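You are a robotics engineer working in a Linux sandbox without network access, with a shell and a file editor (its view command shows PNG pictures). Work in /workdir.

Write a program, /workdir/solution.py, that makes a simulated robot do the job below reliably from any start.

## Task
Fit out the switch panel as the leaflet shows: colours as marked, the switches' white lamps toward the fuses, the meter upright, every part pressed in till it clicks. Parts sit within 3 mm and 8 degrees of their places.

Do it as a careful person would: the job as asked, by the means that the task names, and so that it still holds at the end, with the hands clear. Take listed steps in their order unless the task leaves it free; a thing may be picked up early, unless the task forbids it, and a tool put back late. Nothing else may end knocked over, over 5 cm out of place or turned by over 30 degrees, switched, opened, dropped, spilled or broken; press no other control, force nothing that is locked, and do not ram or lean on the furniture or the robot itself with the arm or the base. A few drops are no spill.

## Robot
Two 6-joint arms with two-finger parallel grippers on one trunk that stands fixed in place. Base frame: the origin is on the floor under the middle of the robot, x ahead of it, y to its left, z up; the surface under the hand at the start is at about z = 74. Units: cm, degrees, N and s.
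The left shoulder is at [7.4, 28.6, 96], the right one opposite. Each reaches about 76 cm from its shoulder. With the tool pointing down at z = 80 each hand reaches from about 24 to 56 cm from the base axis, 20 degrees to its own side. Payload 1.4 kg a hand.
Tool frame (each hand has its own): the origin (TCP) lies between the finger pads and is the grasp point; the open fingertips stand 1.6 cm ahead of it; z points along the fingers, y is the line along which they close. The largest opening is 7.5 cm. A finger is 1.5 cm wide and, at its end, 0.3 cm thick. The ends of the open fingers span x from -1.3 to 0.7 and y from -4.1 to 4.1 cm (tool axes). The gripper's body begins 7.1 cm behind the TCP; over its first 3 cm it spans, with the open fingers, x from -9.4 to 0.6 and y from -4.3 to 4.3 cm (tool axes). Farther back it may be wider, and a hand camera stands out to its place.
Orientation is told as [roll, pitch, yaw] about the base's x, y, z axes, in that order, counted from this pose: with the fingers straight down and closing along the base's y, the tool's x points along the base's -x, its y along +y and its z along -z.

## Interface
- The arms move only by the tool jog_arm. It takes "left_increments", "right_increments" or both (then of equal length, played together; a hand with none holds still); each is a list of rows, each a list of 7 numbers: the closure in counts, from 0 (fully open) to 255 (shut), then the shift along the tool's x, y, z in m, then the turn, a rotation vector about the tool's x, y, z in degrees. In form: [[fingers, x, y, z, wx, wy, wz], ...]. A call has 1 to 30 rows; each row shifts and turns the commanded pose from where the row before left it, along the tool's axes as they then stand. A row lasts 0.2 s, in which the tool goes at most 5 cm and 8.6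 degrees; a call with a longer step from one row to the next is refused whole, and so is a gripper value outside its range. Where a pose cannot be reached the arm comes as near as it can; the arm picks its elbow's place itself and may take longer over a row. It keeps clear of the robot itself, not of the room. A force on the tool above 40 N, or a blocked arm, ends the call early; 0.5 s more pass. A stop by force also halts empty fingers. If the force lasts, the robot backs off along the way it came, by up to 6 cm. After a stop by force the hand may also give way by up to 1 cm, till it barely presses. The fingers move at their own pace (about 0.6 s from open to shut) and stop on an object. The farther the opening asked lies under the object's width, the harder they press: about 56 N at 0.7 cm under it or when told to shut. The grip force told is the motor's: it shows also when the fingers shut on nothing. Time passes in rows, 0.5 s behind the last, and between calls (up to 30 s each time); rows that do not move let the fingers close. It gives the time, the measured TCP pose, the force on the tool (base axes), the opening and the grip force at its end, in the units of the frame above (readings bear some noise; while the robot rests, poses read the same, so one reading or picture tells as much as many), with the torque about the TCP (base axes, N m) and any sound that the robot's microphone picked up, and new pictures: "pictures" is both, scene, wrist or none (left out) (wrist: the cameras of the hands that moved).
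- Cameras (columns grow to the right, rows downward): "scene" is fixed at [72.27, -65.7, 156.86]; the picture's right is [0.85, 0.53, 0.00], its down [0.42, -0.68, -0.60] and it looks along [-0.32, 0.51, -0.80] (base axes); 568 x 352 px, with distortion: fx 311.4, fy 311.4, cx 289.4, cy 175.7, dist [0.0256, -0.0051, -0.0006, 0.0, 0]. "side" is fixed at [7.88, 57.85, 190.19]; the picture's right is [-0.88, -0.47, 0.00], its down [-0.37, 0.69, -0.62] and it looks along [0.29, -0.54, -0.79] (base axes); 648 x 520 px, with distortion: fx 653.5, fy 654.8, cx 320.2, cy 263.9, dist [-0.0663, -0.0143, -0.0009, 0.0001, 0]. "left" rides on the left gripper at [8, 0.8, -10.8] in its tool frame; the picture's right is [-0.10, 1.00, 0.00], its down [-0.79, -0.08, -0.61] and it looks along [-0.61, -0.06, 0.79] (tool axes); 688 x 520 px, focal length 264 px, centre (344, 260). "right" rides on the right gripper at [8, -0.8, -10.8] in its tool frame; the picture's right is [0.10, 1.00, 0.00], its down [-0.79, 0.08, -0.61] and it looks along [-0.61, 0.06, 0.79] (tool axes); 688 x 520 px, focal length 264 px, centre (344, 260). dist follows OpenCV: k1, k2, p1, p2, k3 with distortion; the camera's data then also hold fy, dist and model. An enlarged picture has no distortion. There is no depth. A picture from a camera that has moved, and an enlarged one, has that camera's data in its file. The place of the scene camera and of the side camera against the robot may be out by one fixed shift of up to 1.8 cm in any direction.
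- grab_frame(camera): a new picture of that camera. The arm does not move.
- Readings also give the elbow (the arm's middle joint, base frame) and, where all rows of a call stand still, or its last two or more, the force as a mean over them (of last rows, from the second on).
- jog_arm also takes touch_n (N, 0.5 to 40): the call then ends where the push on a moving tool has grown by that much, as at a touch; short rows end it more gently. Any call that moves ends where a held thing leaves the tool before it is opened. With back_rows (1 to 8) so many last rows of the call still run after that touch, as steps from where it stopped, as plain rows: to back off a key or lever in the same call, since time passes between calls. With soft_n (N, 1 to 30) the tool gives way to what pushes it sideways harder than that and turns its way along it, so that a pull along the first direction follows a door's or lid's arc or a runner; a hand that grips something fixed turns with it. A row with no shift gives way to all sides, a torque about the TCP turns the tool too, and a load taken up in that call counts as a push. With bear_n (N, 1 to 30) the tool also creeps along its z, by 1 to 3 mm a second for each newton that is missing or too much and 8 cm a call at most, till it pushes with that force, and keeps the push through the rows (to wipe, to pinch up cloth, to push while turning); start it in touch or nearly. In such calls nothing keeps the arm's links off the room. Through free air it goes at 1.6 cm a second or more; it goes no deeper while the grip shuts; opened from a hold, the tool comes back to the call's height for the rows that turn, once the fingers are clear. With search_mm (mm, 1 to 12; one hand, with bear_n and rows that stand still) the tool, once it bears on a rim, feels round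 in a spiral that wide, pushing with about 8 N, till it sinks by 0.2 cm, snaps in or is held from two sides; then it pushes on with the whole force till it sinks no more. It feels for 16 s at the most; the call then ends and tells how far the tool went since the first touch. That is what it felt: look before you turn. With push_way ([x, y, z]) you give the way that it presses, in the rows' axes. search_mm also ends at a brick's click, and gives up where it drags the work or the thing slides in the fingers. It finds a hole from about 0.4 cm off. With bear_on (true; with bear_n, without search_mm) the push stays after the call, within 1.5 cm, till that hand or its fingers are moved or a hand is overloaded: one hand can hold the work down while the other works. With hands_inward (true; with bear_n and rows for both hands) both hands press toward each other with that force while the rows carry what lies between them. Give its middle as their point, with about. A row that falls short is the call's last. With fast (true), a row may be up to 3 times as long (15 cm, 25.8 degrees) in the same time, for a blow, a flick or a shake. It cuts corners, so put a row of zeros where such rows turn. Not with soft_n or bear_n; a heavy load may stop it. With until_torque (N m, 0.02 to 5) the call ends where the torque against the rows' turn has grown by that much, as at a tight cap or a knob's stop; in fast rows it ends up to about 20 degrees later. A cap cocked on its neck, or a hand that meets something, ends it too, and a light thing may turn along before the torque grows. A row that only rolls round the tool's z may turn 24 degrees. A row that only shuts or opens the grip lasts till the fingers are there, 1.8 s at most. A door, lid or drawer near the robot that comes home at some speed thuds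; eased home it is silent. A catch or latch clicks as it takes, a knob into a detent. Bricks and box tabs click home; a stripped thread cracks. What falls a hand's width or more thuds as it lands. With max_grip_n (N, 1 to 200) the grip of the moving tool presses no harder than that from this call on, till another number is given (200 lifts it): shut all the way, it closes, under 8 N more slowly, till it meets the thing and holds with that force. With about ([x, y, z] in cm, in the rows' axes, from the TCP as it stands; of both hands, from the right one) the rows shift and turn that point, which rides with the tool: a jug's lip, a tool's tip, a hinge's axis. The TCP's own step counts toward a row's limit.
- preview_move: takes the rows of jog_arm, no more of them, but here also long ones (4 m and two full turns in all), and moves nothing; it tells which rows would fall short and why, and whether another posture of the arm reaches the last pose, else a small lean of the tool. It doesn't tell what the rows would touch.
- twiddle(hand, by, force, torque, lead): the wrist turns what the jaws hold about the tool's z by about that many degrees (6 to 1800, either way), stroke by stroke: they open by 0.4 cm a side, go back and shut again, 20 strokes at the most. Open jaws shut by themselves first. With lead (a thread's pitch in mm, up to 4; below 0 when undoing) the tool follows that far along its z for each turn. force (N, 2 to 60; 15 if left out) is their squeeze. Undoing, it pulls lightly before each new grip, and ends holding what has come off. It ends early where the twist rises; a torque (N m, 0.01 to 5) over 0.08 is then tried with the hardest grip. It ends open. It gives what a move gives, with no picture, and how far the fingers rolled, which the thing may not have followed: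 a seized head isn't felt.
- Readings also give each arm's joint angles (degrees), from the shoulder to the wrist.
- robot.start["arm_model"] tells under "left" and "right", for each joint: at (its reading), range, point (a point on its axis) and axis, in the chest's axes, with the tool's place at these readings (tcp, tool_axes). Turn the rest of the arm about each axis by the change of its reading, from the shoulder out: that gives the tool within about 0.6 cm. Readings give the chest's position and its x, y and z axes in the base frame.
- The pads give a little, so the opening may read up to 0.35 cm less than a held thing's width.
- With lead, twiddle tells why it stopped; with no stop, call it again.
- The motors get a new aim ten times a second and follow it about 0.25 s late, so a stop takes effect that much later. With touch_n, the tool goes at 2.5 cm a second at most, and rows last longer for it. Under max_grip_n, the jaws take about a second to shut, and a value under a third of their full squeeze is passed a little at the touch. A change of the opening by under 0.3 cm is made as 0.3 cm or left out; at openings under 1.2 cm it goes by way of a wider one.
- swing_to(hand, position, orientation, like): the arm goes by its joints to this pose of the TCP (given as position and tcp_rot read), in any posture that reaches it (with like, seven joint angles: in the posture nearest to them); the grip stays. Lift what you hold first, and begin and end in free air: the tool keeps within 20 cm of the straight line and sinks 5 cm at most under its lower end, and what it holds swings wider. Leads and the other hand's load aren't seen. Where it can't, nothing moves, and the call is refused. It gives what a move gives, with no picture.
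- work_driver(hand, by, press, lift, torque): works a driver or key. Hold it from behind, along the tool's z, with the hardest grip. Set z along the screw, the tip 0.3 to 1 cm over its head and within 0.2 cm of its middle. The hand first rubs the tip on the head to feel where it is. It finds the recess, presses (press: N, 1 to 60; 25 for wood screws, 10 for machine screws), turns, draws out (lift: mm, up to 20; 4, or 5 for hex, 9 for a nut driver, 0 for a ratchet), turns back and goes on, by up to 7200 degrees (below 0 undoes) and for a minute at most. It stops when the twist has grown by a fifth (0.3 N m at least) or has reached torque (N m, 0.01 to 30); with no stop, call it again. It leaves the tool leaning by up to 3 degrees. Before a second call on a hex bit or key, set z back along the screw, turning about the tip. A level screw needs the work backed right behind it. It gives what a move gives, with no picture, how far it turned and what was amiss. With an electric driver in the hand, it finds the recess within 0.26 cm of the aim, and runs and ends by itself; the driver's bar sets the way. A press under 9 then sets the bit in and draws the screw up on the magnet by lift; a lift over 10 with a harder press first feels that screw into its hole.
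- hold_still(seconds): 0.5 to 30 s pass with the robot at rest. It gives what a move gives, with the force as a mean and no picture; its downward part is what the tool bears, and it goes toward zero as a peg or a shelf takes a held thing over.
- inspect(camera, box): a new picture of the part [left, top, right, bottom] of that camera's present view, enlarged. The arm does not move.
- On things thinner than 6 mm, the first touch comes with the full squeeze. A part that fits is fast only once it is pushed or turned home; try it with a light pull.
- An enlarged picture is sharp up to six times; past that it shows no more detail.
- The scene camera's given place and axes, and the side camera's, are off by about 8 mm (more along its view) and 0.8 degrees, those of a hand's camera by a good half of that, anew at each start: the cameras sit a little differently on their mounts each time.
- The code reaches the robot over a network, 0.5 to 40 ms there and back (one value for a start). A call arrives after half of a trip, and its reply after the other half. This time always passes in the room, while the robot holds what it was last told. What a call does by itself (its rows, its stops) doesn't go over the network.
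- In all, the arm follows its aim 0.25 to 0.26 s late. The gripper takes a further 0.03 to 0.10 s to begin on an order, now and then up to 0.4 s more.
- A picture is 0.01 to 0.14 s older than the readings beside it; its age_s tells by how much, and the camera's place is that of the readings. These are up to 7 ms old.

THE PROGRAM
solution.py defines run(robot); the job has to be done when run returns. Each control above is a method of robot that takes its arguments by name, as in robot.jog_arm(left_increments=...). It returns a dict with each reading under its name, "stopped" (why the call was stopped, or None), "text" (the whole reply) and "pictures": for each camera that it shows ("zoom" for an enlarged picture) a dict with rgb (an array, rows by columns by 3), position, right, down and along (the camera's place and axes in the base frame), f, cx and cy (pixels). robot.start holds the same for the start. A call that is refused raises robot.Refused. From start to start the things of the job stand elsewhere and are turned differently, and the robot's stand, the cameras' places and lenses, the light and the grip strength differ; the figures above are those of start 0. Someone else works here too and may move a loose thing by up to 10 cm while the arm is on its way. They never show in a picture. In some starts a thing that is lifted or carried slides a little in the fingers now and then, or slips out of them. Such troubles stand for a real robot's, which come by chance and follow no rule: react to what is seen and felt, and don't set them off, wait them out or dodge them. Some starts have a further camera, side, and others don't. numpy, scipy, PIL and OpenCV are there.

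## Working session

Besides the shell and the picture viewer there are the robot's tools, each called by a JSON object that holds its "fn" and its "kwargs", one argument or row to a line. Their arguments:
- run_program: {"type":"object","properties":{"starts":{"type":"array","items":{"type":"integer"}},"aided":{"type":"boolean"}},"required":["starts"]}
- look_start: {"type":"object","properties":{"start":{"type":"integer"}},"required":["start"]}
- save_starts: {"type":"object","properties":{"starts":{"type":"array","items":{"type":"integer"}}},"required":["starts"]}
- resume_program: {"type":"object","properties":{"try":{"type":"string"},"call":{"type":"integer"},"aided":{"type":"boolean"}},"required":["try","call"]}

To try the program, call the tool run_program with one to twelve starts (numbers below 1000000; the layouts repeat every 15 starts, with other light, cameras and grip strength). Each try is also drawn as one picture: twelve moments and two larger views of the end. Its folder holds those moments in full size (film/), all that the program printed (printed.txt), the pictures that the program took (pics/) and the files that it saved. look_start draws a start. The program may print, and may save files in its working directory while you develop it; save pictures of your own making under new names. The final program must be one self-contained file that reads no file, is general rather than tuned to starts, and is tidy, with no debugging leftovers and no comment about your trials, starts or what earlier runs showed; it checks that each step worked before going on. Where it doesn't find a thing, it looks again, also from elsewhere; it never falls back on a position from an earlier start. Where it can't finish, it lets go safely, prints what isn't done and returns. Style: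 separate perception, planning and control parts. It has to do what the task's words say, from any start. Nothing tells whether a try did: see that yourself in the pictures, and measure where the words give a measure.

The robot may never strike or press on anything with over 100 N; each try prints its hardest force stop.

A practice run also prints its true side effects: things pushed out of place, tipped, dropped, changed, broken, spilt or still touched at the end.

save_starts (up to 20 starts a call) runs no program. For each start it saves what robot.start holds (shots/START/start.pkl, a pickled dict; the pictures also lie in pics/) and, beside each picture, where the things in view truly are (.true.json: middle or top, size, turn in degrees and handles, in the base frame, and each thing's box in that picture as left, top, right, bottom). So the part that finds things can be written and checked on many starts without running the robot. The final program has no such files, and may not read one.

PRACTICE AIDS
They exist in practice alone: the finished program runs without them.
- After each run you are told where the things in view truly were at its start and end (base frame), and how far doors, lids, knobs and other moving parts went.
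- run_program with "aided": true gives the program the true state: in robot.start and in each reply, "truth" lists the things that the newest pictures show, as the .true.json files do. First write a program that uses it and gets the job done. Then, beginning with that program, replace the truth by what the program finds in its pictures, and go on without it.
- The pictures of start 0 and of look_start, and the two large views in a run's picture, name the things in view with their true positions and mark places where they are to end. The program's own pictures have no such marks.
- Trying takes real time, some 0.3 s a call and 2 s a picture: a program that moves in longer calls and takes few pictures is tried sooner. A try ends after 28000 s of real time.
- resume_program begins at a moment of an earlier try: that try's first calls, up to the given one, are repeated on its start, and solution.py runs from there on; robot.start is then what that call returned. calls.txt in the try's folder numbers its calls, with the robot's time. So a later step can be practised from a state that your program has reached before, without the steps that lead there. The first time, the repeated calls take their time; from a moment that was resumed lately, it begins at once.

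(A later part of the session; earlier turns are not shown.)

```bash
cd /workdir && cat src/f1_calibration.py src/g1_routes.py src/g2_grasps.py
```

```text
# =============================================================================================
# Perception: calibrating the arms on the panel
# =============================================================================================

JOINT_PLAY = 0.1        # degrees that a joint may lie off its reading by chance


class Sighting:
    """The panel as a hand's camera saw it, and the joint readings that went with it."""

    def __init__(self, chain, q, fit):
        self.chain, self.q = chain, q
        frames = chain.frames(q)
        self.in_camera = inv(frames[-1] @ chain.mount) @ fit.pose
        J = jacobian(frames, apply(fit.pose, PANEL.centre))
        J[3:] = np.radians(J[3:])
        scatter = np.linalg.inv(fit.information + 1e-3 * np.eye(6)) + JOINT_PLAY ** 2 * J @ J.T
        scatter += np.diag([0.04] * 3 + [0.015] * 3) ** 2
        self.whitening = np.linalg.cholesky(np.linalg.inv(scatter)).T

    def miss(self, panel):
        """How far from the panel the arm, as now calibrated, saw it."""
        seen = self.chain.tool(self.q) @ self.chain.mount @ self.in_camera
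        return np.linalg.norm(seen[:3, 3] - panel[:3, 3])


def find_fingertip(view, tool, tip):
    """The camera's ray to a fingertip that stands out against the bench, or None."""
    patch = Patch(view, apply(tool, tip), 1.0, 100)
    patch.clear[:] = 1
    dark = (patch.likeness("black") > 0.5).astype(np.uint8)
    _, labels, stats, _ = cv2.connectedComponentsWithStats(dark)
    if len(stats) != 2 or not dark[-1].any():
        return None
    rows, columns = np.nonzero(dark)
    crest = rows < rows.min() + 8
    if rows.min() < 10 or not 10 < np.ptp(columns[crest]) < 40:
        return None
    ray = patch.rays([columns[crest].mean(), rows.min()])
    return view.camera[:3, :3].T @ ray


def panel_pose(x, y, yaw):
    return pose(rot(yaw * EZ), [x, y, TABLE + PANEL_HEIGHT])


def levelled(panel):
    return panel_pose(*panel[:2, 3], heading(panel[:3, 0]))


def calibrate(sightings, panel):
    """Sets the arms' errors so that all sightings agree, and gives the panel's pose."""
    chains = list({id(sighting.chain): sighting.chain for sighting in sightings}.values())
    groups = [[s for s in sightings if s.chain is chain] for chain in chains]

    def misses(x):
        panel, out = panel_pose(*x[:3]), []
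        for chain, group, errors in zip(chains, groups, np.split(x[3:], len(chains))):
            chain.set_errors(errors)
            seen = (chain.tool(np.array([s.q for s in group])) @ chain.mount
                    @ np.array([s.in_camera for s in group]))
            miss = np.c_[rotvec(seen[:, :3, :3] @ panel[:3, :3].T),
                         apply(seen, PANEL.centre) - apply(panel, PANEL.centre)]
            miss = (np.array([s.whitening for s in group]) @ miss[..., None])[..., 0]
            out += [(miss / (1 + np.mean(miss ** 2, axis=1, keepdims=True) / 9) ** 0.25).ravel(),
                    errors / chain.SPREAD]
            out += [np.cross(apply(inv(chain.mount), tip), ray) / 0.03 for tip, ray in chain.fingertips]
        return np.concatenate(out)

    start = np.concatenate([[*panel[:2, 3], heading(panel[:3, 0])]] + [c.errors for c in chains])
    best = least_squares(misses, start, method="lm").x
    misses(best)
    return panel_pose(*best[:3])


def most_telling(chain, known, choices):
    """Of these joint angles, the ones at which one more sighting would tell the most."""
    errors, joints = chain.errors, np.concatenate([np.reshape(known, (-1, 6)), choices])
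    back = inv(chain.tool(joints) @ chain.mount)
    slopes = []
    for change in np.diag(chain.SPREAD * 0.01):
        chain.set_errors(errors + change)
        slopes.append(twist_of(back @ chain.tool(joints) @ chain.mount) * 100)
    chain.set_errors(errors)
    J = np.stack(slopes, axis=-1) / np.array([0.15] * 3 + [0.06] * 3)[:, None]
    gains = np.swapaxes(J, 1, 2) @ J
    sofar = np.eye(len(errors)) + gains[:len(known)].sum(axis=0)
    return choices[np.argmax(np.linalg.slogdet(sofar + gains[len(known):])[1])]
# =============================================================================================
# Planning: room, routes and viewpoints
# =============================================================================================

FAR = 6.0       # gaps wider than this are all alike


def box_planes(low, high):
    return np.c_[np.r_[np.eye(3), -np.eye(3)], np.r_[-np.asarray(high, float), low]]


class Body:
    """A convex obstacle."""

    def __init__(self, T, planes, points):
        self.planes = moved_planes(T, planes)
        points = apply(T, points)
        self.low, self.high = points.min(axis=0), points.max(axis=0)

    @staticmethod
    def box(low, high, T=np.eye(4)):
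        return Body(T, box_planes(low, high), corners(low, high))


def gap_to(bodies, balls, far=FAR):
    """For each set of balls in a stack, its least distance from the bodies."""
    flat = balls.reshape(-1, 4)
    gaps = np.full(len(flat), far)
    if not len(flat):
        return np.zeros(balls.shape[:-2])
    low, high = (flat[:, :3] - flat[:, 3:]).T - far, (flat[:, :3] + flat[:, 3:]).T + far
    lowest, highest = low.min(axis=1), high.max(axis=1)
    for body in bodies:
        if np.all(lowest < body.high) and np.all(highest > body.low):
            near = np.nonzero(low[2] < body.high[2])[0]
            for axis in (0, 1):
                near = near[(low[axis, near] < body.high[axis]) & (high[axis, near] > body.low[axis])]
            distance = (body.planes[:, :3] @ flat[near, :3].T + body.planes[:, 3:]).max(axis=0)
            gaps[near] = np.minimum(gaps[near], distance - flat[near, 3])
    return gaps.reshape(balls.shape[:-1]).min(axis=-1)


def height_of(balls):
    """How far each set of balls stays above the table."""
    return (balls[..., 2] - balls[..., 3]).min(axis=-1) - TABLE


def stand_bodies(chain):
    """The robot's stand and the feet of its arms, with the room that the robot keeps to them."""
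    x, y, z = chain.base[:3, 3]
    middle = y - SIDE[chain.hand] * 30
    return ([Body.box([x - 20, middle - 42, 0], [x + 11, middle + 42, z - 4.5]),
             Body.box([x - 20, middle - 6, 0], [x - 2, middle + 6, 200])]
            + [Body.box([x - 7, foot - 7, 0], [x + 8, foot + 7, z + 6]) for foot in (middle - 30, middle + 30)])


class Room:
    """What one arm has to keep clear of, with what it holds."""

    def __init__(self, chain, bodies, opening, load=None):
        self.chain, self.bodies = chain, bodies
        self.stand = stand_bodies(chain)
        self.hand = hand_balls(opening)
        if load is not None:
            self.hand = np.r_[self.hand, np.c_[load, np.zeros(len(load))]]

    def arm_gap(self, frames):
        """The gap of the arm's links to things, and of the hand to the robot itself."""
        arm, hand = link_balls(frames), carried(frames[-1], HAND_BALLS)
        to_upper_arm = np.linalg.norm(hand[..., None, :3] - arm[..., None, :5, :3], axis=-1)
        to_upper_arm = (to_upper_arm - hand[..., 3:] - arm[..., None, :5, 3]).min(axis=(-1, -2))
        return np.min([gap_to(self.bodies, arm), height_of(arm), gap_to(self.stand, hand) + 1,
                       gap_to(self.stand, arm[..., -4:, :]) + 1, to_upper_arm + 1], axis=0)

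    def gap(self, q):
        frames = self.chain.frames(q)
        hand = carried(frames[-1], self.hand)
        return np.min([self.arm_gap(frames), gap_to(self.bodies, hand), height_of(hand)], axis=0)

    def leg_is_free(self, start, end, wanted, ends):
        """Whether a straight leg keeps the wanted gap; near the route's ends a smaller one does."""
        path = np.linspace(start, end, int(np.abs(end - start).max() / 2) + 3)
        tips = self.chain.tool(path)[:, :3, 3]
        needed = np.min([np.full(len(path), wanted)]
                        + [gap - 0.15 + 0.3 * np.linalg.norm(tips - tip, axis=1) for tip, gap in ends],
                        axis=0)
        return np.all(self.gap(path) >= needed)

    def raised(self, q, height):
        """Joints for the tool lifted by so much; drawn in as well where that is out of reach."""
        T = self.chain.tool(q)
        inward = unit((self.chain.base[:3, 3] - T[:3, 3]) * [1, 1, 0])
        for share in (0, 0.3, 0.7):
            lifted = self.chain.joints_for(shift(height * (EZ + share * inward)) @ T)
            if joint_margin(lifted) > 1:
                return lifted
        return np.clip(q - height * np.array([0, 1.0, 0.2, 0, 0, 0]), JOINT_LOW, JOINT_HIGH)

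    def route(self, start, goal, wanted=3.0):
        """Waypoints from one set of joint angles to another, or None."""
        ends = [(self.chain.tool(q)[:3, 3], self.gap(q)) for q in (start, goal)]
        known = {}

        def free(waypoints):
            legs = list(zip([start] + waypoints, waypoints))
            for a, b in legs:
                key = a.tobytes() + b.tobytes()
                if key not in known:
                    known[key] = self.leg_is_free(a, b, wanted, ends)
                if not known[key]:
                    return False
            return True

        def ways(q):
            return [[]] + [[self.raised(q, h) for h in heights] for heights in ([4], [4, 9], [4, 16])]

        def drawn_in(q):
            return np.array([q[0], -5, 85, 65, 0, q[5]])

        options = sorted(itertools.product(ways(start), ways(goal)), key=lambda o: len(o[0] + o[1]))
        for detour in ([], [drawn_in(goal)], [drawn_in(start)], [drawn_in(start), drawn_in(goal)]):
            for out, back in options:
                if free(out + detour + back[::-1] + [goal]):
                    return out + detour + back[::-1] + [goal]
        return self.route(start, goal, wanted / 2) if wanted > 1 else None


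def gazes(chain, target, distances, elevations, azimuths, lifts=(18, 28)):
    """Joint angles at which the camera has the target in the clear part of its picture.

    Elevation and azimuth tell from where it is seen; lift is its angle above the picture's middle.
    """
    distance, elevation, azimuth, lift, spin = np.array(list(itertools.product(
        distances, elevations, azimuths, lifts, range(0, 360, 20))), float).T
    cameras = (shift(target) @ turn(EZ, azimuth) @ turn(EY, -90 - elevation) @ turn(EZ, spin)
               @ shift(-distance[:, None] * EZ) @ turn(EX, -lift))
    q = chain.joints_for(cameras @ inv(chain.mount))
    return q[joint_margin(q) > 6]


def in_sight(chain, q, points, blinds, opening, framing):
    """For each set of joint angles, which of the points the hand's camera would show."""
    own = View(framing.rgb, framing.lens, chain.mount, WOOD, hand_blinds(np.eye(4), opening))
    tools = chain.tool(q)
    local = apply(inv(tools), points)
    seen = own.shows(local.reshape(-1, 3), border=20, grown=0.4).reshape(local.shape[:2])
    for row, eye in zip(seen, apply(tools, chain.mount[:3, 3])):
        for planes in blinds:
            row[row] = ray_entry(planes, eye, points[row]) > 1
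    return seen
# =============================================================================================
# Planning: grasps
# =============================================================================================

PAD = Prism("black", [[0.6, -0.3], [0.6, 1.58], [-0.48, 1.58], [-1.87, -0.3]], 0, 1).planes[:4]
PAD_DOUBT = np.array([0.25, 0.25, 0.45, 0.25])      # how far beyond each edge it may catch a flange
JAW_ROOM = 0.6          # how far each finger stands off a part before it is gripped
HELD = turn(EX, -3) @ shift(-0.75 * EZ)     # a part's pose in its hole by the time it is let go


def profile(kind, axis):
    """Cells that cover the part as seen along an axis, and where it begins and ends at each."""
    shape = kind.shape
    lines = [[0.0] if along else np.linspace(low, high, 2 * int(max((high - low) / 0.13, 12)) + 1)[1::2]
             for along, low, high in zip(axis, shape.low, shape.high)]
    cells = np.array(list(itertools.product(*lines)))
    low, high = (side * 1e4 * (1 - np.min([ray_entry(solid.planes, side * 1e4 * axis, cells)
                                           for solid in kind.solids], axis=0)) for side in (-1, 1))
    area = np.prod([line[1] - line[0] for line in lines if len(line) > 1])
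    inside = np.isfinite(low)
    return cells[inside], low[inside], high[inside], area


def pinches(kind, axis):
    """For each way of turning the hand about the axis: tool poses on the part, widths and flaws."""
    cells, low, high, area = profile(kind, axis)
    lines = [[0.0] if along else np.linspace(first - 0.3, last + 0.3, 15)
             for along, first, last in zip(axis, kind.shape.low, kind.shape.high)]
    tips = np.array(list(itertools.product(*lines)))
    for side, angle in itertools.product((1, -1), np.arange(0, 360, 6 if kind.shape.radius > 2.7 else 3)):
        R = rot(angle * axis) @ align(EY, side * axis)
        normals = R[:, ::2] @ PAD[:, :2].T
        edges = tips @ normals - PAD[:, :2] @ TIP[::2] - PAD[:, 3]
        outside = (cells @ normals).T[:, None].astype(np.float32) - edges.T[..., None].astype(np.float32)
        width = np.where(np.all(outside < PAD_DOUBT[:, None, None], axis=0), high - low, 0).max(axis=1)
        touched = (outside.max(axis=0) < -0.06) & (high - low > width[:, None] - 0.03)
        count = touched.sum(axis=1)
        good = count * area > 0.1
        touched, count = touched[good], count[good, None]
        middle = touched @ (cells + np.outer(low + high, axis) / 2) / count
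        poses = pose(R, tips[good] + np.outer(middle @ axis, axis) - R @ TIP)
        flaws = (1.5 * ramp(np.sqrt(count[:, 0] * area), 0.9, 0.3)
                 + 0.1 * np.linalg.norm(middle - kind.shape.centre, axis=1))
        for stretch in np.unique(np.round(middle[:, 0] / 5)):
            chosen = np.round(middle[:, 0] / 5) == stretch
            yield poses[chosen], width[good][chosen], flaws[chosen]


class Grasps:
    """The useful grasps of a kind of part: the tool's pose on it, the width, the opening, a cost."""

    known = {}

    def __init__(self, kind):
        floors = np.array([T[2] for T in kind.rests + [shift(PANEL_HEIGHT * EZ) @ kind.mouth @ HELD,
                                                      shift(-0.25 * EZ) @ HELD]])
        pairs = [(i, j) for i in range(len(kind.rests)) for j in [*range(len(kind.steady)), -1]]
        rows = []
        for axis in kind.jaws:
            opening = (kind.shape.high - kind.shape.low) @ axis + 2 * JAW_ROOM
            balls = hand_balls(opening)
            for poses, widths, flaws in pinches(kind, axis):
                placed = carried(poses, balls)
                heights = placed[..., :3] @ floors[:, :3].T + floors[:, 3] - placed[..., 3:]
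                heights[:, np.linalg.norm(balls[:, :3] - TIP, axis=1) > 6, -1] = np.inf
                heights = heights.min(axis=1)
                costs = np.where(heights > 0.02, cramped(heights), np.inf)
                costs[:, -1] += costs[:, -2]
                totals = np.array([flaws + costs[:, i] + costs[:, j] for i, j in pairs])
                for k in set(totals.argmin(axis=1)[np.isfinite(totals.min(axis=1))]):
                    rows.append((poses[k], widths[k], opening, flaws[k]))
        self.poses, self.widths, self.openings, self.costs = map(np.array, zip(*rows))

    @classmethod
    def of(cls, kind):
        key = kind.shape.vertices.tobytes()
        if key not in cls.known:
            cls.known[key] = cls(kind)
        return cls.known[key]


def cramped(gap):
    """The cost of leaving only this gap."""
    return np.maximum(0.4 - gap, 0) + 4 * np.maximum(-gap, 0)


class AskewGrasps:
    """Like Grasps, but at random angles to a part as it lies: enough to fetch it from a bad place."""

    def __init__(self, kind, start, usable):
        random = np.random.default_rng(0)
        inside = random.uniform(kind.shape.low, kind.shape.high, (1200, 3))
        speck = np.prod(kind.shape.high - kind.shape.low) / len(inside)
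        inside = apply(start, inside[np.any([depth_in(solid.planes, inside) > 0 for solid in kind.solids], axis=0)])
        cant = np.interp(np.ptp(inside[:, 2]), [0.5, 2.4], [3, 18])
        yaws, cants, leans = random.uniform([0, -cant, -54], [360, cant, 38], (60000, 3)).T
        tools = (shift(random.choice(inside, len(yaws))) @ turn(EZ, yaws) @ turn(EX, cants) @ turn(EY, -leans)
                 @ pose(TOOL_DOWN) @ shift(0.6 * EZ - TIP))
        across = np.abs(tools[:, :3, 1] @ start[:3, :3])
        spans = (kind.shape.high - kind.shape.low)[across.argmax(axis=1)]
        skews = np.degrees(np.arccos(across.max(axis=1))) / (50 if kind.flat else 38)
        kept = np.nonzero((spans < 5.5) & (skews < 1) & usable(tools))[0][:4000]
        tools, spans, skews = tools[kept], spans[kept], skews[kept]

        def between(grown):
            local = apply(inv(tools), inside)
            covered = (local[..., ::2] @ PAD[:3, :2].T + PAD[:3, 3]).max(axis=-1) < grown
            return (covered, np.where(covered, local[..., 1], 9).min(axis=1),
                    np.where(covered, local[..., 1], -9).max(axis=1))

        _, low, high = between(0.4)
        openings = np.clip(high - low + 2 * JAW_ROOM, 0, WIDEST)
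        tools = tools @ shift(np.outer(low + high, EY) / 2)
        lowest = carried(tools, hand_balls(openings)) @ [0, 0, 1, -1] - foot_of(kind, start)
        tools = shift(np.outer(np.maximum(0.08 - lowest.min(axis=-1), 0), EZ)) @ tools
        covered, low, high = between(-0.08)
        areas = covered.sum(axis=1) * speck / spans
        middles = covered @ inside / np.maximum(covered.sum(axis=1), 1)[:, None]
        offs = np.linalg.norm((middles - apply(start, kind.shape.centre))[:, :2], axis=1) / kind.shape.radius
        costs = 1.5 * ramp(np.sqrt(areas), 0.9, 0.3) + 2 * skews ** 2 + 1.5 * offs
        good = (areas > 0.15) & (high - low > 0.75 * spans) & (high - low < openings - JAW_ROOM)
        self.poses, self.widths = inv(start) @ tools[good], spans[good]
        self.openings, self.costs = openings[good], costs[good]
```

```bash
cd /workdir && cat src/g3_transfers.py src/g4_touches.py
```

```text
# =============================================================================================
# Planning: from where a part lies to its place, by way of the table where one grasp won't do
# =============================================================================================

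CARRY_COST = 0.8        # that of one more carry, however easy
COVER_SLANT = 7         # degrees by which the cover may lean on its way in, to be within reach
SIGNS = np.array([[1, 1], [1, -1], [-1, 1], [-1, -1]])


class Scene:
    """What is known of the bench: the panel, the parts in it and beside it, and the other things."""

    def __init__(self):
        self.panel = None
        self.loose = {}         # kind: pose
        self.fitted = {}        # kind: pose in the panel's frame
        self.lost = {}          # kind: the place where it was last
        self.others = {}        # shape: pose
        self.surveyed = False

    def bodies(self, without=None):
        """The obstacles. Till the survey is done, all the bench counts, and more of it far out."""
        if not self.surveyed:
            far = 66 if self.panel is None else self.panel[0, 3] + 14
            return [Body.box([20, -90, 0], [99, 90, TABLE + 6]), Body.box([far, -90, 0], [99, 90, TABLE + 29])]
        return self.known_bodies(without)

    def furniture(self, shapes):
        poses = {PANEL: self.panel, **self.others}
        return [Body(poses[shape], solid.planes, solid.vertices)
                for shape in shapes if shape in poses for solid in shape.solids]

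    def part_bodies(self, without=None):
        parts = {**self.loose, **{kind: self.panel @ T for kind, T in self.fitted.items()}}
        return [Body(T, kind.hull, kind.corners) for kind, T in parts.items() if kind is not without]

    def known_bodies(self, without=None):
        return self.furniture({PANEL, LEAFLET, WOODEN_BLOCK} - {without}) + self.part_bodies(without)

    def blinds(self, without=None):
        return [body.planes for body in self.known_bodies(without)]

    def part_blinds(self):
        return [body.planes for body in self.part_bodies()]

    def print_blinds(self):
        """The leaflet, and the coloured marks on the panel: they are not to be taken for parts."""
        return ([body.planes for body in self.furniture([LEAFLET])]
                + [moved_planes(self.panel, prism.planes) for prism in PANEL.prisms if prism.colour in TINTS])

    def without(self, kinds):
        """The scene with these loose parts gone."""
        other = copy.copy(self)
        other.loose = {kind: T for kind, T in self.loose.items() if kind not in kinds}
        return other

    def tops(self):
        """The level tops, besides the table, on which a part may lie: height and body."""
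        things = [(PANEL, self.panel)] + [item for item in self.others.items() if item[0] is WOODEN_BLOCK]
        return [(T[2, 3] + shape.solids[0].top, moved_planes(T, shape.solids[0].planes)) for shape, T in things]

    def by_turn_of(self, kind):
        """The scene as it will be when the parts before this one are in the panel."""
        earlier = PARTS[:PARTS.index(kind)]
        later = self.without(earlier)
        later.fitted = {other: other.seat for other in earlier}
        return later


class Transfer:
    """One carry: the hand, its pose on the part, and the part's pose before and after.

    Its purpose is to "fit" the part, to "turn" it over or round, or only to "fetch" it nearer.
    Its cost counts the risks of the whole way beyond those from the best place on the table.
    """

    def __init__(self, purpose, hand, grasps, number, start, goal, cost):
        self.purpose, self.hand, self.start, self.goal, self.cost = purpose, hand, start, goal, cost
        self.grasp, self.width, self.opening = grasps.poses[number], grasps.widths[number], grasps.openings[number]


def tilt_of(tool):
    return angle_between(tool[..., :3, 2], -EZ)


def tool_costs(chain, bodies, tools, openings, margin=2.0, least=0.01):
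    """The cost of having the tool at each pose with each of its openings; inf if impossible."""
    room, costs = Room(chain, bodies, WIDEST), np.full(len(tools), np.inf)
    q = chain.joints_for(tools)
    spare = joint_margin(q)
    reached = np.nonzero(spare > margin)[0]
    for chunk in np.array_split(reached, len(reached) // 300 + 1) if len(reached) else ():
        hand = carried(tools[chunk], hand_balls(openings[chunk]).reshape(len(chunk), -1, 4))
        height = height_of(hand)
        gap = np.minimum(gap_to(bodies, hand, far=0.8), room.arm_gap(chain.frames(q[chunk])) - 1)
        posture = (ramp(spare[chunk], 25, 2) + 1.5 * ramp(spare[chunk], 9, 1) ** 2
                   + 0.5 * (tilt_of(tools[chunk]) / 45) ** 2)
        crowding = cramped(np.minimum(height, gap)) + 2.5 * ramp(gap, 0.8, 0) ** 2
        costs[chunk] = np.where(np.minimum(height, gap) > least, crowding + posture, np.inf)
    return costs


def hold_costs(chain, bodies, grasps, poses, **options):
    """For each pose of the part and each grasp, the cost of holding it so."""
    balls = carried(grasps.poses, hand_balls(grasps.openings))
    costs = np.full((len(poses), len(balls)), np.inf)
    place, grasp = np.nonzero([(balls[..., :3] @ T[2, :3] + T[2, 3] - balls[..., 3]).min(axis=1) > TABLE - 0.2
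                               for T in poses])
    costs[place, grasp] = tool_costs(chain, bodies, poses[place] @ grasps.poses[grasp],
                                     np.c_[grasps.openings, grasps.widths][grasp], **options)
    return costs


def blind_costs(chain, bodies, tools, point):
    """The cost of the camera not seeing a point from these poses of the tool."""
    eyes = apply(tools, chain.mount[:3, 3])
    return 1.5 * np.any([ray_entry(body.planes, point, eyes) < 1 for body in bodies], axis=0)


def doubt_costs(chain, kind, doubts, grasps):
    """The cost of having the tool at these poses on a part, for being like tries that failed."""
    return sum((1.2 * ramp(np.einsum("gij,tij->gt", grasps[:, :3, :3], (kind.turns @ grasp)[:, :3, :3]).max(axis=1), 2.7, 2.95)
                for hand, grasp in doubts if hand == chain.hand), np.zeros(len(grasps)))


def pick_costs(chain, bodies, kind, grasps, poses, margin=2.0):
    """For each pose of the part and each grasp, the cost of picking it up so."""
    costs = hold_costs(chain, bodies, grasps, poses, margin=margin) + grasps.costs
    for row, T in zip(costs, poses):
        possible = np.isfinite(row)
        row[possible] += blind_costs(chain, bodies, T @ grasps.poses[possible], apply(T, kind.shape.centre) + 0.2 * EZ)
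    return costs


def insertion_costs(chain, bodies, kind, grasps, mouth):
    """For each grasp, the cost of putting the part into its place with it."""
    def costs(poses, **options):
        return hold_costs(chain, bodies, grasps, mouth @ np.array(poses), **options)

    plain = costs([shift(1.5 * EZ), HELD], margin=5).sum(axis=0)
    if kind.over:
        slanted = [shift(height * EZ) @ turn(EX, COVER_SLANT) for height in (1.5, -0.6)]
        plain = np.minimum(plain, costs(slanted, margin=5).sum(axis=0) + 0.5)
    tilted = np.sort(costs([Entry(kind, signs).swept for signs in SIGNS]), axis=0)[:2]
    eye_heights = apply(grasps.poses, chain.mount[:3, 3])[:, 2]
    off_centre = np.abs(apply(grasps.poses, TIP)[:, 0])
    return (plain + np.minimum(tilted, 6).mean(axis=0) + 2 * ramp(eye_heights, 1, -3)
            + 2.5 * ramp(off_centre, 2.5, 8))


def free_spots(chains, bodies, radius):
    """Places to set a part down: one before each arm, and one between them."""
    feet = [chain.base[:3, 3] for chain in chains]
    offsets = np.array(list(itertools.product(range(-9, 17), range(-14, 15), [0])), float)
    spots = []
    for foot in [*feet, np.mean(feet, axis=0)]:
        places = np.array([foot[0] + 31, 0.9 * foot[1], TABLE]) + offsets
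        space = gap_to(bodies, np.c_[places + 0.4 * EZ, np.full(len(places), radius)][:, None])
        best = np.argmax(space - 0.2 * np.linalg.norm(offsets, axis=1) - 99 * (space < 1))
        if space[best] >= 1:
            spots.append(places[best])
    return spots


def next_transfer(chains, scene, kind, doubts=(), staged=False):
    """The first carry of the cheapest way to the part's place, or None if there is no way.

    A part with a mark goes in only from an upright stand, where the mark was in plain sight.
    doubts are the hands, and their poses on the part, of earlier tries that failed. A staged way
    leads by a free spot on the table in any case.
    """
    grasps, bodies, mouth = Grasps.of(kind), scene.bodies(without=kind), scene.panel @ kind.mouth
    starts = scene.loose[kind] @ kind.turns
    stages = np.array([shift(spot) @ turn(EZ, yaw) @ rest
                       for spot in free_spots(chains, bodies, kind.shape.radius)
                       for rest in kind.steady for yaw in range(0, 360, 18)]).reshape(-1, 4, 4)
    puts = np.concatenate([hold_costs(chain, bodies, grasps, stages) for chain in chains], axis=1)
    firsts = np.concatenate([pick_costs(chain, bodies, kind, grasps, starts) for chain in chains], axis=1)
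    takes = np.r_[firsts, puts + np.tile(grasps.costs, len(chains))] + CARRY_COST
    takes += np.concatenate([doubt_costs(chain, kind, doubts, grasps.poses) for chain in chains])
    direct = takes + np.concatenate([insertion_costs(chain, bodies, kind, grasps, mouth) for chain in chains])
    if kind.marked:
        direct[np.r_[starts, stages][:, 2, 2] < 0.9] = np.inf
    if staged:
        direct[:len(starts)] = np.inf
    remaining = direct[len(starts):].min(axis=1)
    for _ in range(3):
        onward = puts + remaining[:, None]
        totals = np.minimum(direct, takes + onward.min(axis=0, initial=np.inf))
        remaining = totals[len(starts):].min(axis=1)
    start, way = np.unravel_index(totals[:len(starts)].argmin(), firsts.shape)
    if not np.isfinite(totals[start, way]):
        return None
    final = direct[start, way] == totals[start, way]
    arm, number = divmod(way, len(grasps.poses))
    return Transfer("fit" if final else "turn", chains[arm].hand, grasps, number, starts[start],
                    mouth if final else stages[onward[:, way].argmin()],
                    totals[start, way] - remaining.min(initial=totals[start, way]))


def fetching_transfer(chains, scene, kind, doubts=()):
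    """A carry that only brings the part to a free spot, or None."""
    start, bodies = scene.loose[kind], scene.bodies(without=kind)
    foot = np.r_[apply(start, kind.shape.centre)[:2], foot_of(kind, start)]
    goals = np.array([shift(spot) @ turn(EZ, yaw) @ shift(-foot) @ start for yaw in range(0, 360, 20)
                      for spot in free_spots(chains, bodies, kind.shape.radius + 1)
                      if np.linalg.norm(spot - foot) > 4]).reshape(-1, 4, 4)
    transfers = []
    for chain in chains if len(goals) else ():
        grasps = AskewGrasps(kind, start, lambda tools: joint_margin(chain.joints_for(tools)) > 1)
        costs = (pick_costs(chain, bodies, kind, grasps, start[None], margin=1)[0]
                 + doubt_costs(chain, kind, doubts, grasps.poses))
        for k in np.argsort(costs)[:5]:
            totals = costs[k] + tool_costs(chain, bodies, goals @ grasps.poses[k], np.full(len(goals), grasps.openings[k]))
            transfers.append(Transfer("fetch", chain.hand, grasps, k, start, goals[totals.argmin()],
                                      totals.min() + 3 * CARRY_COST))
    return cheapest(transfers)


def cost_of(move):
    return move.cost if move else np.inf


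def cheapest(moves):
    return min((move for move in moves if np.isfinite(cost_of(move))), key=cost_of, default=None)


class Grip:
    """A part in a hand: its pose in the tool's frame, and the opening that lets it go."""

    def __init__(self, kind, T, width, opening):
        self.kind, self.pose, self.width, self.opening = kind, T, width, opening

    def tools(self, part_poses):
        return part_poses @ inv(self.pose)

    def costs(self, chain, bodies, part_poses):
        """The cost of holding the part at each of these poses; a slight brush is allowed for."""
        openings = np.tile([self.width, self.opening], (len(part_poses), 1))
        return tool_costs(chain, bodies, self.tools(part_poses), openings, margin=1, least=-0.2)


def resting_goal(chains, chain, scene, grip, wanted=None):
    """Where to set down a part as it now sits in the hand: as wanted if that can be done."""
    kind, bodies = grip.kind, scene.bodies()
    spots = free_spots(chains, bodies, kind.shape.radius)
    goals = np.array([shift(spot) @ turn(EZ, yaw) @ rest
                      for rest in kind.rests for spot in spots for yaw in range(0, 360, 18)])
    costs = 3 + np.repeat(3 * (np.arange(len(kind.rests)) >= len(kind.steady)), len(spots) * 20)
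    if wanted is not None:
        goals, costs = np.r_[[wanted], goals], np.r_[0, costs - (goals[:, 2, :3] @ wanted[2, :3] > 0.99)]
    tips = np.array([0, 6, -6, 14, -14, 25, -25])
    tools = grip.tools(goals)
    goals = np.concatenate([tools @ about(TIP, turn(EY, tip)) @ grip.pose for tip in tips])
    lowest = np.minimum(apply(goals, kind.corners)[..., 2].min(axis=1) - TABLE,
                        height_of(carried(grip.tools(goals), hand_balls(grip.width))))
    goals = shift(np.outer(-lowest, EZ)) @ goals
    drops = apply(goals, kind.corners)[..., 2].min(axis=1) - TABLE
    costs = np.add.outer(np.abs(tips) / 6, costs).ravel() + 4 * drops + grip.costs(chain, bodies, goals)
    return goals[np.argmin(costs)] if np.isfinite(costs.min(initial=np.inf)) else None


class Entry:
    """A way into a hole or over the rail, in the frame of its mouth.

    The part is tilted so that one corner leads; that corner is set down inside the hole and swept
    into the hole's own corner, and there the part is righted and lowered.
    """

    def __init__(self, kind, signs, slant=np.eye(4), depth=0.75):
        way = np.r_[signs, 0.0]
        lead = np.array([0.5, 0.2] if kind.over else [0.22, 0.22])
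        slopes = np.minimum(np.degrees(lead / kind.plug), 9) * signs
        self.tilt = about(way * [*kind.plug / 2, 0], pose(rot([-slopes[1], slopes[0], 0])))
        self.way = -way if kind.over else way
        self.first = shift(-self.way * [*np.minimum(kind.plug / 2, 0.3), 0]) @ self.tilt
        self.swept = shift(0.15 * self.way - (lead[0] + 0.03) * EZ) @ self.tilt
        self.slant, self.last = slant, slant @ shift(-depth * EZ)


def entries(chain, bodies, grip, mouth):
    """The possible ways in for a part as it sits in the hand, the easiest first."""
    kind = grip.kind
    slants = [np.eye(4)] + [turn(axis, angle) for axis in (EX, EY) for angle in (-3, 3)]
    slants += [turn(EX, COVER_SLANT)] * kind.over
    ends = list(itertools.product(slants, (0.75, 0.6, 0.45)))
    costs = grip.costs(chain, bodies, np.array([mouth @ slant @ shift(-depth * EZ) for slant, depth in ends]))
    costs += [0.3 * (slant is not slants[0]) + 0.75 - depth for slant, depth in ends]
    ways = [Entry(kind, signs, *ends[np.argmin(costs)]) for signs in SIGNS]
    costs = costs.min() + grip.costs(chain, bodies, np.array([mouth @ way.swept for way in ways]))
    return [ways[k] for k in np.argsort(costs) if np.isfinite(costs[k])]
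# =============================================================================================
# Planning: pressing and dragging with the shut fingers
# =============================================================================================

STIFFNESS = np.radians([80, 80, 80, 10, 10, 10.0])       # N m a degree, of each joint's motor
MOST_BEND, MOST_BEND_IN_ALL = 9.0, 11.8                 # degrees; more counts as a blocked arm


class Touch:
    """A hand, the point that its fingertips touch, and the tool's pose from there.

    A drag has a way to go; a press has the strength that the arm can keep up in this stance.
    """

    def __init__(self, hand, point, stance, opening=0.0, way=None, strength=None, cost=0.0):
        self.hand, self.point, self.stance, self.opening = hand, point, stance, opening
        self.way, self.strength, self.cost = way, strength, cost


def stances(count, steepest, rolled):
    """Random poses of the hand in which its fingertips bear on the origin; level unless rolled."""
    yaws, leans, rolls = np.random.default_rng(0).uniform(0, [360, steepest, 360], (count, 3)).T
    rolls = rolls if rolled else 180 * (rolls > 180)
    R = (turn(EZ, yaws) @ turn(EY, leans) @ turn(EZ, rolls) @ pose(TOOL_DOWN))[:, :3, :3]
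    weights = np.exp(-(R[:, 2] @ (FINGERTIP_CORNERS - TIP).T) / 0.06)
    lowest = weights @ FINGERTIP_CORNERS / weights.sum(axis=1, keepdims=True)
    return pose(R) @ shift(-lowest if rolled else -(lowest + TIP) / 2)


def torques(chain, q, point, force):
    """The joints' torques for a force with which the tool pushes at a point."""
    return np.asarray(force, float) @ jacobian(chain.frames(q), point)[..., 3:, :] / 100


def top_of(kind, T):
    """Where a finger from above meets the part, over the middle of its main body."""
    middle = apply(T, (kind.shape if kind.flat else kind).solids[0].vertices.mean(axis=0))
    share = min(ray_entry(moved_planes(T, solid.planes), middle + 10 * EZ, middle[None])[0]
                for solid in kind.solids)
    return middle + 10 * (1 - share) * EZ


def gripping_stances(panel, bite):
    """Poses of the hand in which its jaws, closing along the panel, reach so far below the origin."""
    R = (pose(panel[:3, :3]) @ turn(EX, np.arange(-36, 43, 1.5))[:, None] @ turn(EZ, np.array([90, 270]))
         @ pose(TOOL_DOWN)).reshape(-1, 4, 4) @ shift(bite / 2 * EZ - TIP)
    return shift(np.outer(-bite - apply(R, FINGERTIP_CORNERS)[..., 2].min(axis=1), EZ)) @ R


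def pressing_touch(chains, scene, kind):
    """The way to press a part home in which the arm is strongest and least apt to slip, or None."""
    point, bodies = top_of(kind, scene.panel @ scene.fitted[kind]), scene.bodies(without=kind)
    if kind.bite:
        choices, opening = gripping_stances(scene.panel, kind.bite), np.ptp(kind.corners[:, 0]) + 2 * JAW_ROOM
    else:
        choices, opening = stances(4000, 42, rolled=False), kind.hollow
    along = np.abs(choices[:, :3, 0] @ scene.panel[:3, 0]) * (kind.plug[1] < 1.5)
    best, lowest = None, np.inf
    for chain in chains:
        q = chain.joints_for(shift(point) @ choices)
        bends = np.abs(torques(chain, q, point, -EZ)) / STIFFNESS
        strengths = np.minimum(MOST_BEND / bends.max(axis=1), MOST_BEND_IN_ALL / np.linalg.norm(bends, axis=1))
        costs = np.where(joint_margin(q) > 4, 150 / strengths + along ** 2, np.inf)
        kept = np.argsort(costs)[:300]
        costs = costs[kept] + sum(tool_costs(chain, bodies, shift(place) @ choices[kept], np.full(len(kept), opening), 4)
                                  for place in (point + EZ, top_of(kind, scene.panel @ kind.seat))) / 2
        if costs.min() < lowest:
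            k, lowest = kept[costs.argmin()], costs.min()
            best = Touch(chain.hand, point, choices[k], opening, strength=min(strengths[k], 30))
    return best


def dragging_touch(chains, scene, kind, doubts=()):
    """A way to drag a part over the table by its top toward where it can be gripped, or None."""
    start, bodies = scene.loose[kind], scene.bodies(without=kind)
    if foot_of(kind, start) > TABLE + 0.7:
        return None
    point, feet = top_of(kind, start), np.array([chain.base[:3, 3] for chain in chains])
    ways = np.array([[0, 0, 0]] + [length * rot(angle * EZ) @ EX for length in (2.5, 5, 8, 12, 17)
                                   for angle in range(0, 360, 15)])
    rim = np.c_[apply(start, kind.corners), np.zeros(len(kind.corners))]
    gaps = gap_to(bodies, carried(shift(np.linspace(0, ways, 20)), rim))
    ways = ways[np.all(gaps >= np.minimum(0.8, gaps[0] - 0.05), axis=0) & (point[0] + ways[:, 0] > min(point[0] - 1, 30))]
    grasps = AskewGrasps(kind, start, lambda tools: np.arange(len(tools)) < 1500)
    picks = np.concatenate([pick_costs(chain, bodies, kind, grasps, shift(ways) @ start) for chain in chains], axis=1)
    distances = np.linalg.norm((point + ways)[:, None, :2] - feet[:, :2], axis=2).min(axis=1)
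    costs = (np.minimum(np.sort(picks, axis=1)[:, :4].T, 9 + 0.2 * np.maximum(distances - 58, 0)).mean(axis=0)
             + 0.06 * np.linalg.norm(ways, axis=1))
    tippiness = 2 * (point[2] - TABLE) / np.sort(kind.shape.high - kind.shape.low)[1]
    choices, options, touches = stances(12000, 66, rolled=True), [], []
    if kind.flat:       # shut fingertips in line with the blades could wedge between them
        choices = choices[np.abs(choices[:, :3, 1] @ start[:3, 0]) < 0.85]
    for chain in chains:
        tools = shift(point) @ choices
        first = (tool_costs(chain, bodies, tools, np.zeros(len(tools)), margin=1)
                 + blind_costs(chain, bodies, tools, point) + doubt_costs(chain, kind, doubts, inv(start) @ tools))
        usable = np.argsort(first)[:min(np.isfinite(first).sum(), 600)]
        options.append((chain, usable[::len(usable) // 100 + 1], first))
    for k in np.argsort(costs):
        if costs[k] > costs[0] - 0.5 or touches and costs[k] + tippiness + 4 * CARRY_COST + 2 > touches[0].cost:
            break
        path = shift(point + np.linspace(0, ways[k], int(np.linalg.norm(ways[k]) / 2) + 2))
        for chain, usable, first in options:
            tools = (path[:, None] @ choices[usable]).reshape(-1, 4, 4)
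            along = tool_costs(chain, bodies, tools, np.zeros(len(tools)), margin=1).reshape(len(path), -1)
            risks = np.maximum(along.max(axis=0), first[usable])
            touches += [Touch(chain.hand, point, choices[n], way=ways[k], cost=risk + costs[k] + tippiness + 4 * CARRY_COST)
                        for n, risk in zip(usable, risks) if np.isfinite(risk)]
        touches = sorted(touches, key=lambda touch: touch.cost)[:1]
    return cheapest(touches)


def next_move(chains, scene, kind, doubts=(), staged=False):
    """The least risky carry or drag that takes a loose part on toward its place, or None."""
    best = next_transfer(chains, scene, kind, doubts, staged)
    for plan, least_cost in ((fetching_transfer, 4.5), (dragging_touch, 7.5)):
        if cost_of(best) > least_cost:
            best = cheapest([best, plan(chains, scene, kind, doubts)])
    return best


def neighbours(scene, kind):
    """The other loose parts that lie close to this one, the nearest first."""
    skin = np.c_[apply(scene.loose[kind], kind.skin), np.zeros(len(kind.skin))]
    gaps = {other: gap_to([Body(T, other.hull, other.corners)], skin, far=16)
            for other, T in scene.loose.items() if other is not kind}
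    return sorted((other for other in gaps if gaps[other] < 16), key=gaps.get)


def in_the_way(chains, scene, kind, cost):
    """A neighbour that is worth moving first, as the part is so costly to take; or None."""
    movable = [other for other in neighbours(scene, kind)[:3]
               if cost_of(next_move(chains, scene, other, staged=True)) < cost]
    for count in range(len(movable)):
        if cost_of(next_move(chains, scene.without(movable[:count + 1]), kind)) < cost - 2:
            return movable[count]
    return None


def shut_in(chains, scene, kind):
    """Whether a loose part lies so close to the panel that the parts before it would bar the way to it."""
    if kind not in scene.loose:
        return False
    x, y, _ = apply(inv(scene.panel) @ scene.loose[kind], kind.shape.centre)
    if abs(x) > 24 or y < -9:
        return False
    later = cost_of(next_move(chains, scene.by_turn_of(kind), kind))
    return later > 4.5 and later > cost_of(next_move(chains, scene, kind, staged=True)) + 1
```

```bash
cd /workdir && cp -r src src_pre_tidy && awk 'length>110 {print FILENAME":"FNR": "$0}' src/*.py
```

```text
src/f2_finding.py:63:     logs, seen = map(np.array, zip(*[level_map(view, TABLE + WOODEN_BLOCK.high[2], blinds) for view in views]))
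src/f2_finding.py:68:         top, *slots = [(points @ prism.planes[:4, [0, 1, 3]].T).max(axis=-1) < 0 for prism in WOODEN_BLOCK.prisms]
src/f2_finding.py:85:         kept = np.all((points[:, :2] > [MAP_X[0], MAP_Y[0]]) & (points[:, :2] < [MAP_X[-1], MAP_Y[-1]]), axis=1)
src/f3_recognising.py:86:     return best_of(finding for finding in findings if finding.sure and finding.in_sight > 0.5 and borne(finding))
src/f3_recognising.py:111:         moves = [nudge(twist * size) for twist in np.diag([0, 18, 0, 0.5, 0, 0.5])[[1, 3, 5]] for size in (-2, -1, 1, 2)]
src/f3_recognising.py:112:         other = best_of(Finding(kind, tool @ about(TIP, move) @ inv(tool) @ guess, view, SLIPPED, **options) for move in moves)
src/f3_recognising.py:122:     return best_of(Finding(kind, T, view, PLUGGED, 0.25, known=kind.clear, axes=panel[:3, :3]) for T in guesses)
src/g1_routes.py:54:             + [Body.box([x - 7, foot - 7, 0], [x + 8, foot + 7, z + 6]) for foot in (middle - 30, middle + 30)])
src/g2_grasps.py:94:         inside = apply(start, inside[np.any([depth_in(solid.planes, inside) > 0 for solid in kind.solids], axis=0)])
src/g3_transfers.py:25:             return [Body.box([20, -90, 0], [99, 90, TABLE + 6]), Body.box([far, -90, 0], [99, 90, TABLE + 29])]
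src/g3_transfers.py:60:         return [(T[2, 3] + shape.solids[0].top, moved_planes(T, shape.solids[0].planes)) for shape, T in things]
src/g3_transfers.py:79:         self.grasp, self.width, self.opening = grasps.poses[number], grasps.widths[number], grasps.openings[number]
src/g3_transfers.py:122:     return sum((1.2 * ramp(np.einsum("gij,tij->gt", grasps[:, :3, :3], (kind.turns @ grasp)[:, :3, :3]).max(axis=1), 2.7, 2.95)
src/g3_transfers.py:131:         row[possible] += blind_costs(chain, bodies, T @ grasps.poses[possible], apply(T, kind.shape.centre) + 0.2 * EZ)
src/g3_transfers.py:214:             totals = costs[k] + tool_costs(chain, bodies, goals @ grasps.poses[k], np.full(len(goals), grasps.openings[k]))
src/g4_touches.py:62:         strengths = np.minimum(MOST_BEND / bends.max(axis=1), MOST_BEND_IN_ALL / np.linalg.norm(bends, axis=1))
src/g4_touches.py:65:         costs = costs[kept] + sum(tool_costs(chain, bodies, shift(place) @ choices[kept], np.full(len(kept), opening), 4)
src/g4_touches.py:83:     ways = ways[np.all(gaps >= np.minimum(0.8, gaps[0] - 0.05), axis=0) & (point[0] + ways[:, 0] > min(point[0] - 1, 30))]
src/g4_touches.py:85:     picks = np.concatenate([pick_costs(chain, bodies, kind, grasps, shift(ways) @ start) for chain in chains], axis=1)
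src/g4_touches.py:96:                  + blind_costs(chain, bodies, tools, point) + doubt_costs(chain, kind, doubts, inv(start) @ tools))
src/g4_touches.py:100:         if costs[k] > costs[0] - 0.5 or touches and costs[k] + tippiness + 4 * CARRY_COST + 2 > touches[0].cost:
src/g4_touches.py:107:             touches += [Touch(chain.hand, point, choices[n], way=ways[k], cost=risk + costs[k] + tippiness + 4 * CARRY_COST)
src/h_control.py:160:                     self.play([aim(steady + share * (harder - steady)) for share in (0.6, 1, 1, 0.5, 0)], fast=True)
src/i_looking.py:73:         for y, hand in ((0, first), (0, "left" if first == "right" else "right"), (-25, "right"), (25, "left")):
src/i_looking.py:80:                 if not within or np.abs(apply(levelled(seen), PANEL_SPOTS) - apply(scene.panel, PANEL_SPOTS)).max() > within:
src/i_looking.py:112:                 choices, _ = self.viewpoints(arm, apply(self.scene.panel, PANEL_SPOTS), (19, 26, 33), (42, 60, 78))
src/i_looking.py:149:             q = np.concatenate([gazes(arm.chain, np.array([x, foot[1] + y, TABLE]), [34], (55, 75), range(0, 360, 45), [18])
src/i_looking.py:158:             arm, q, sight = max(choices, key=lambda choice: choice[2] @ interest * (1 + 0.4 * (choice[0] is self.active)))
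src/i_looking.py:170:         interest = np.ones(len(BENCH)) if near is None else 1 / (1 + np.sum((BENCH - near)[:, :2] ** 2, axis=1) / 60) ** 2
src/i_looking.py:213:             choices = [(cost + 3 * (angle_between(way, other) < 35), *rest, other) for cost, *rest, other in choices]
src/j_handling.py:123:             if np.linalg.norm((grip.tools(goal) - arm.tool)[:2, 3]) < 0.8 and arm.tool[2, 3] < grip.tools(goal)[2, 3] + 3:
src/j_handling.py:209:         self.scene.loose[kind] = shift((arm.tool @ inv(touch.stance))[:3, 3] * [1, 1, 0] - point * [1, 1, 0]) @ grounded(kind, part)
```

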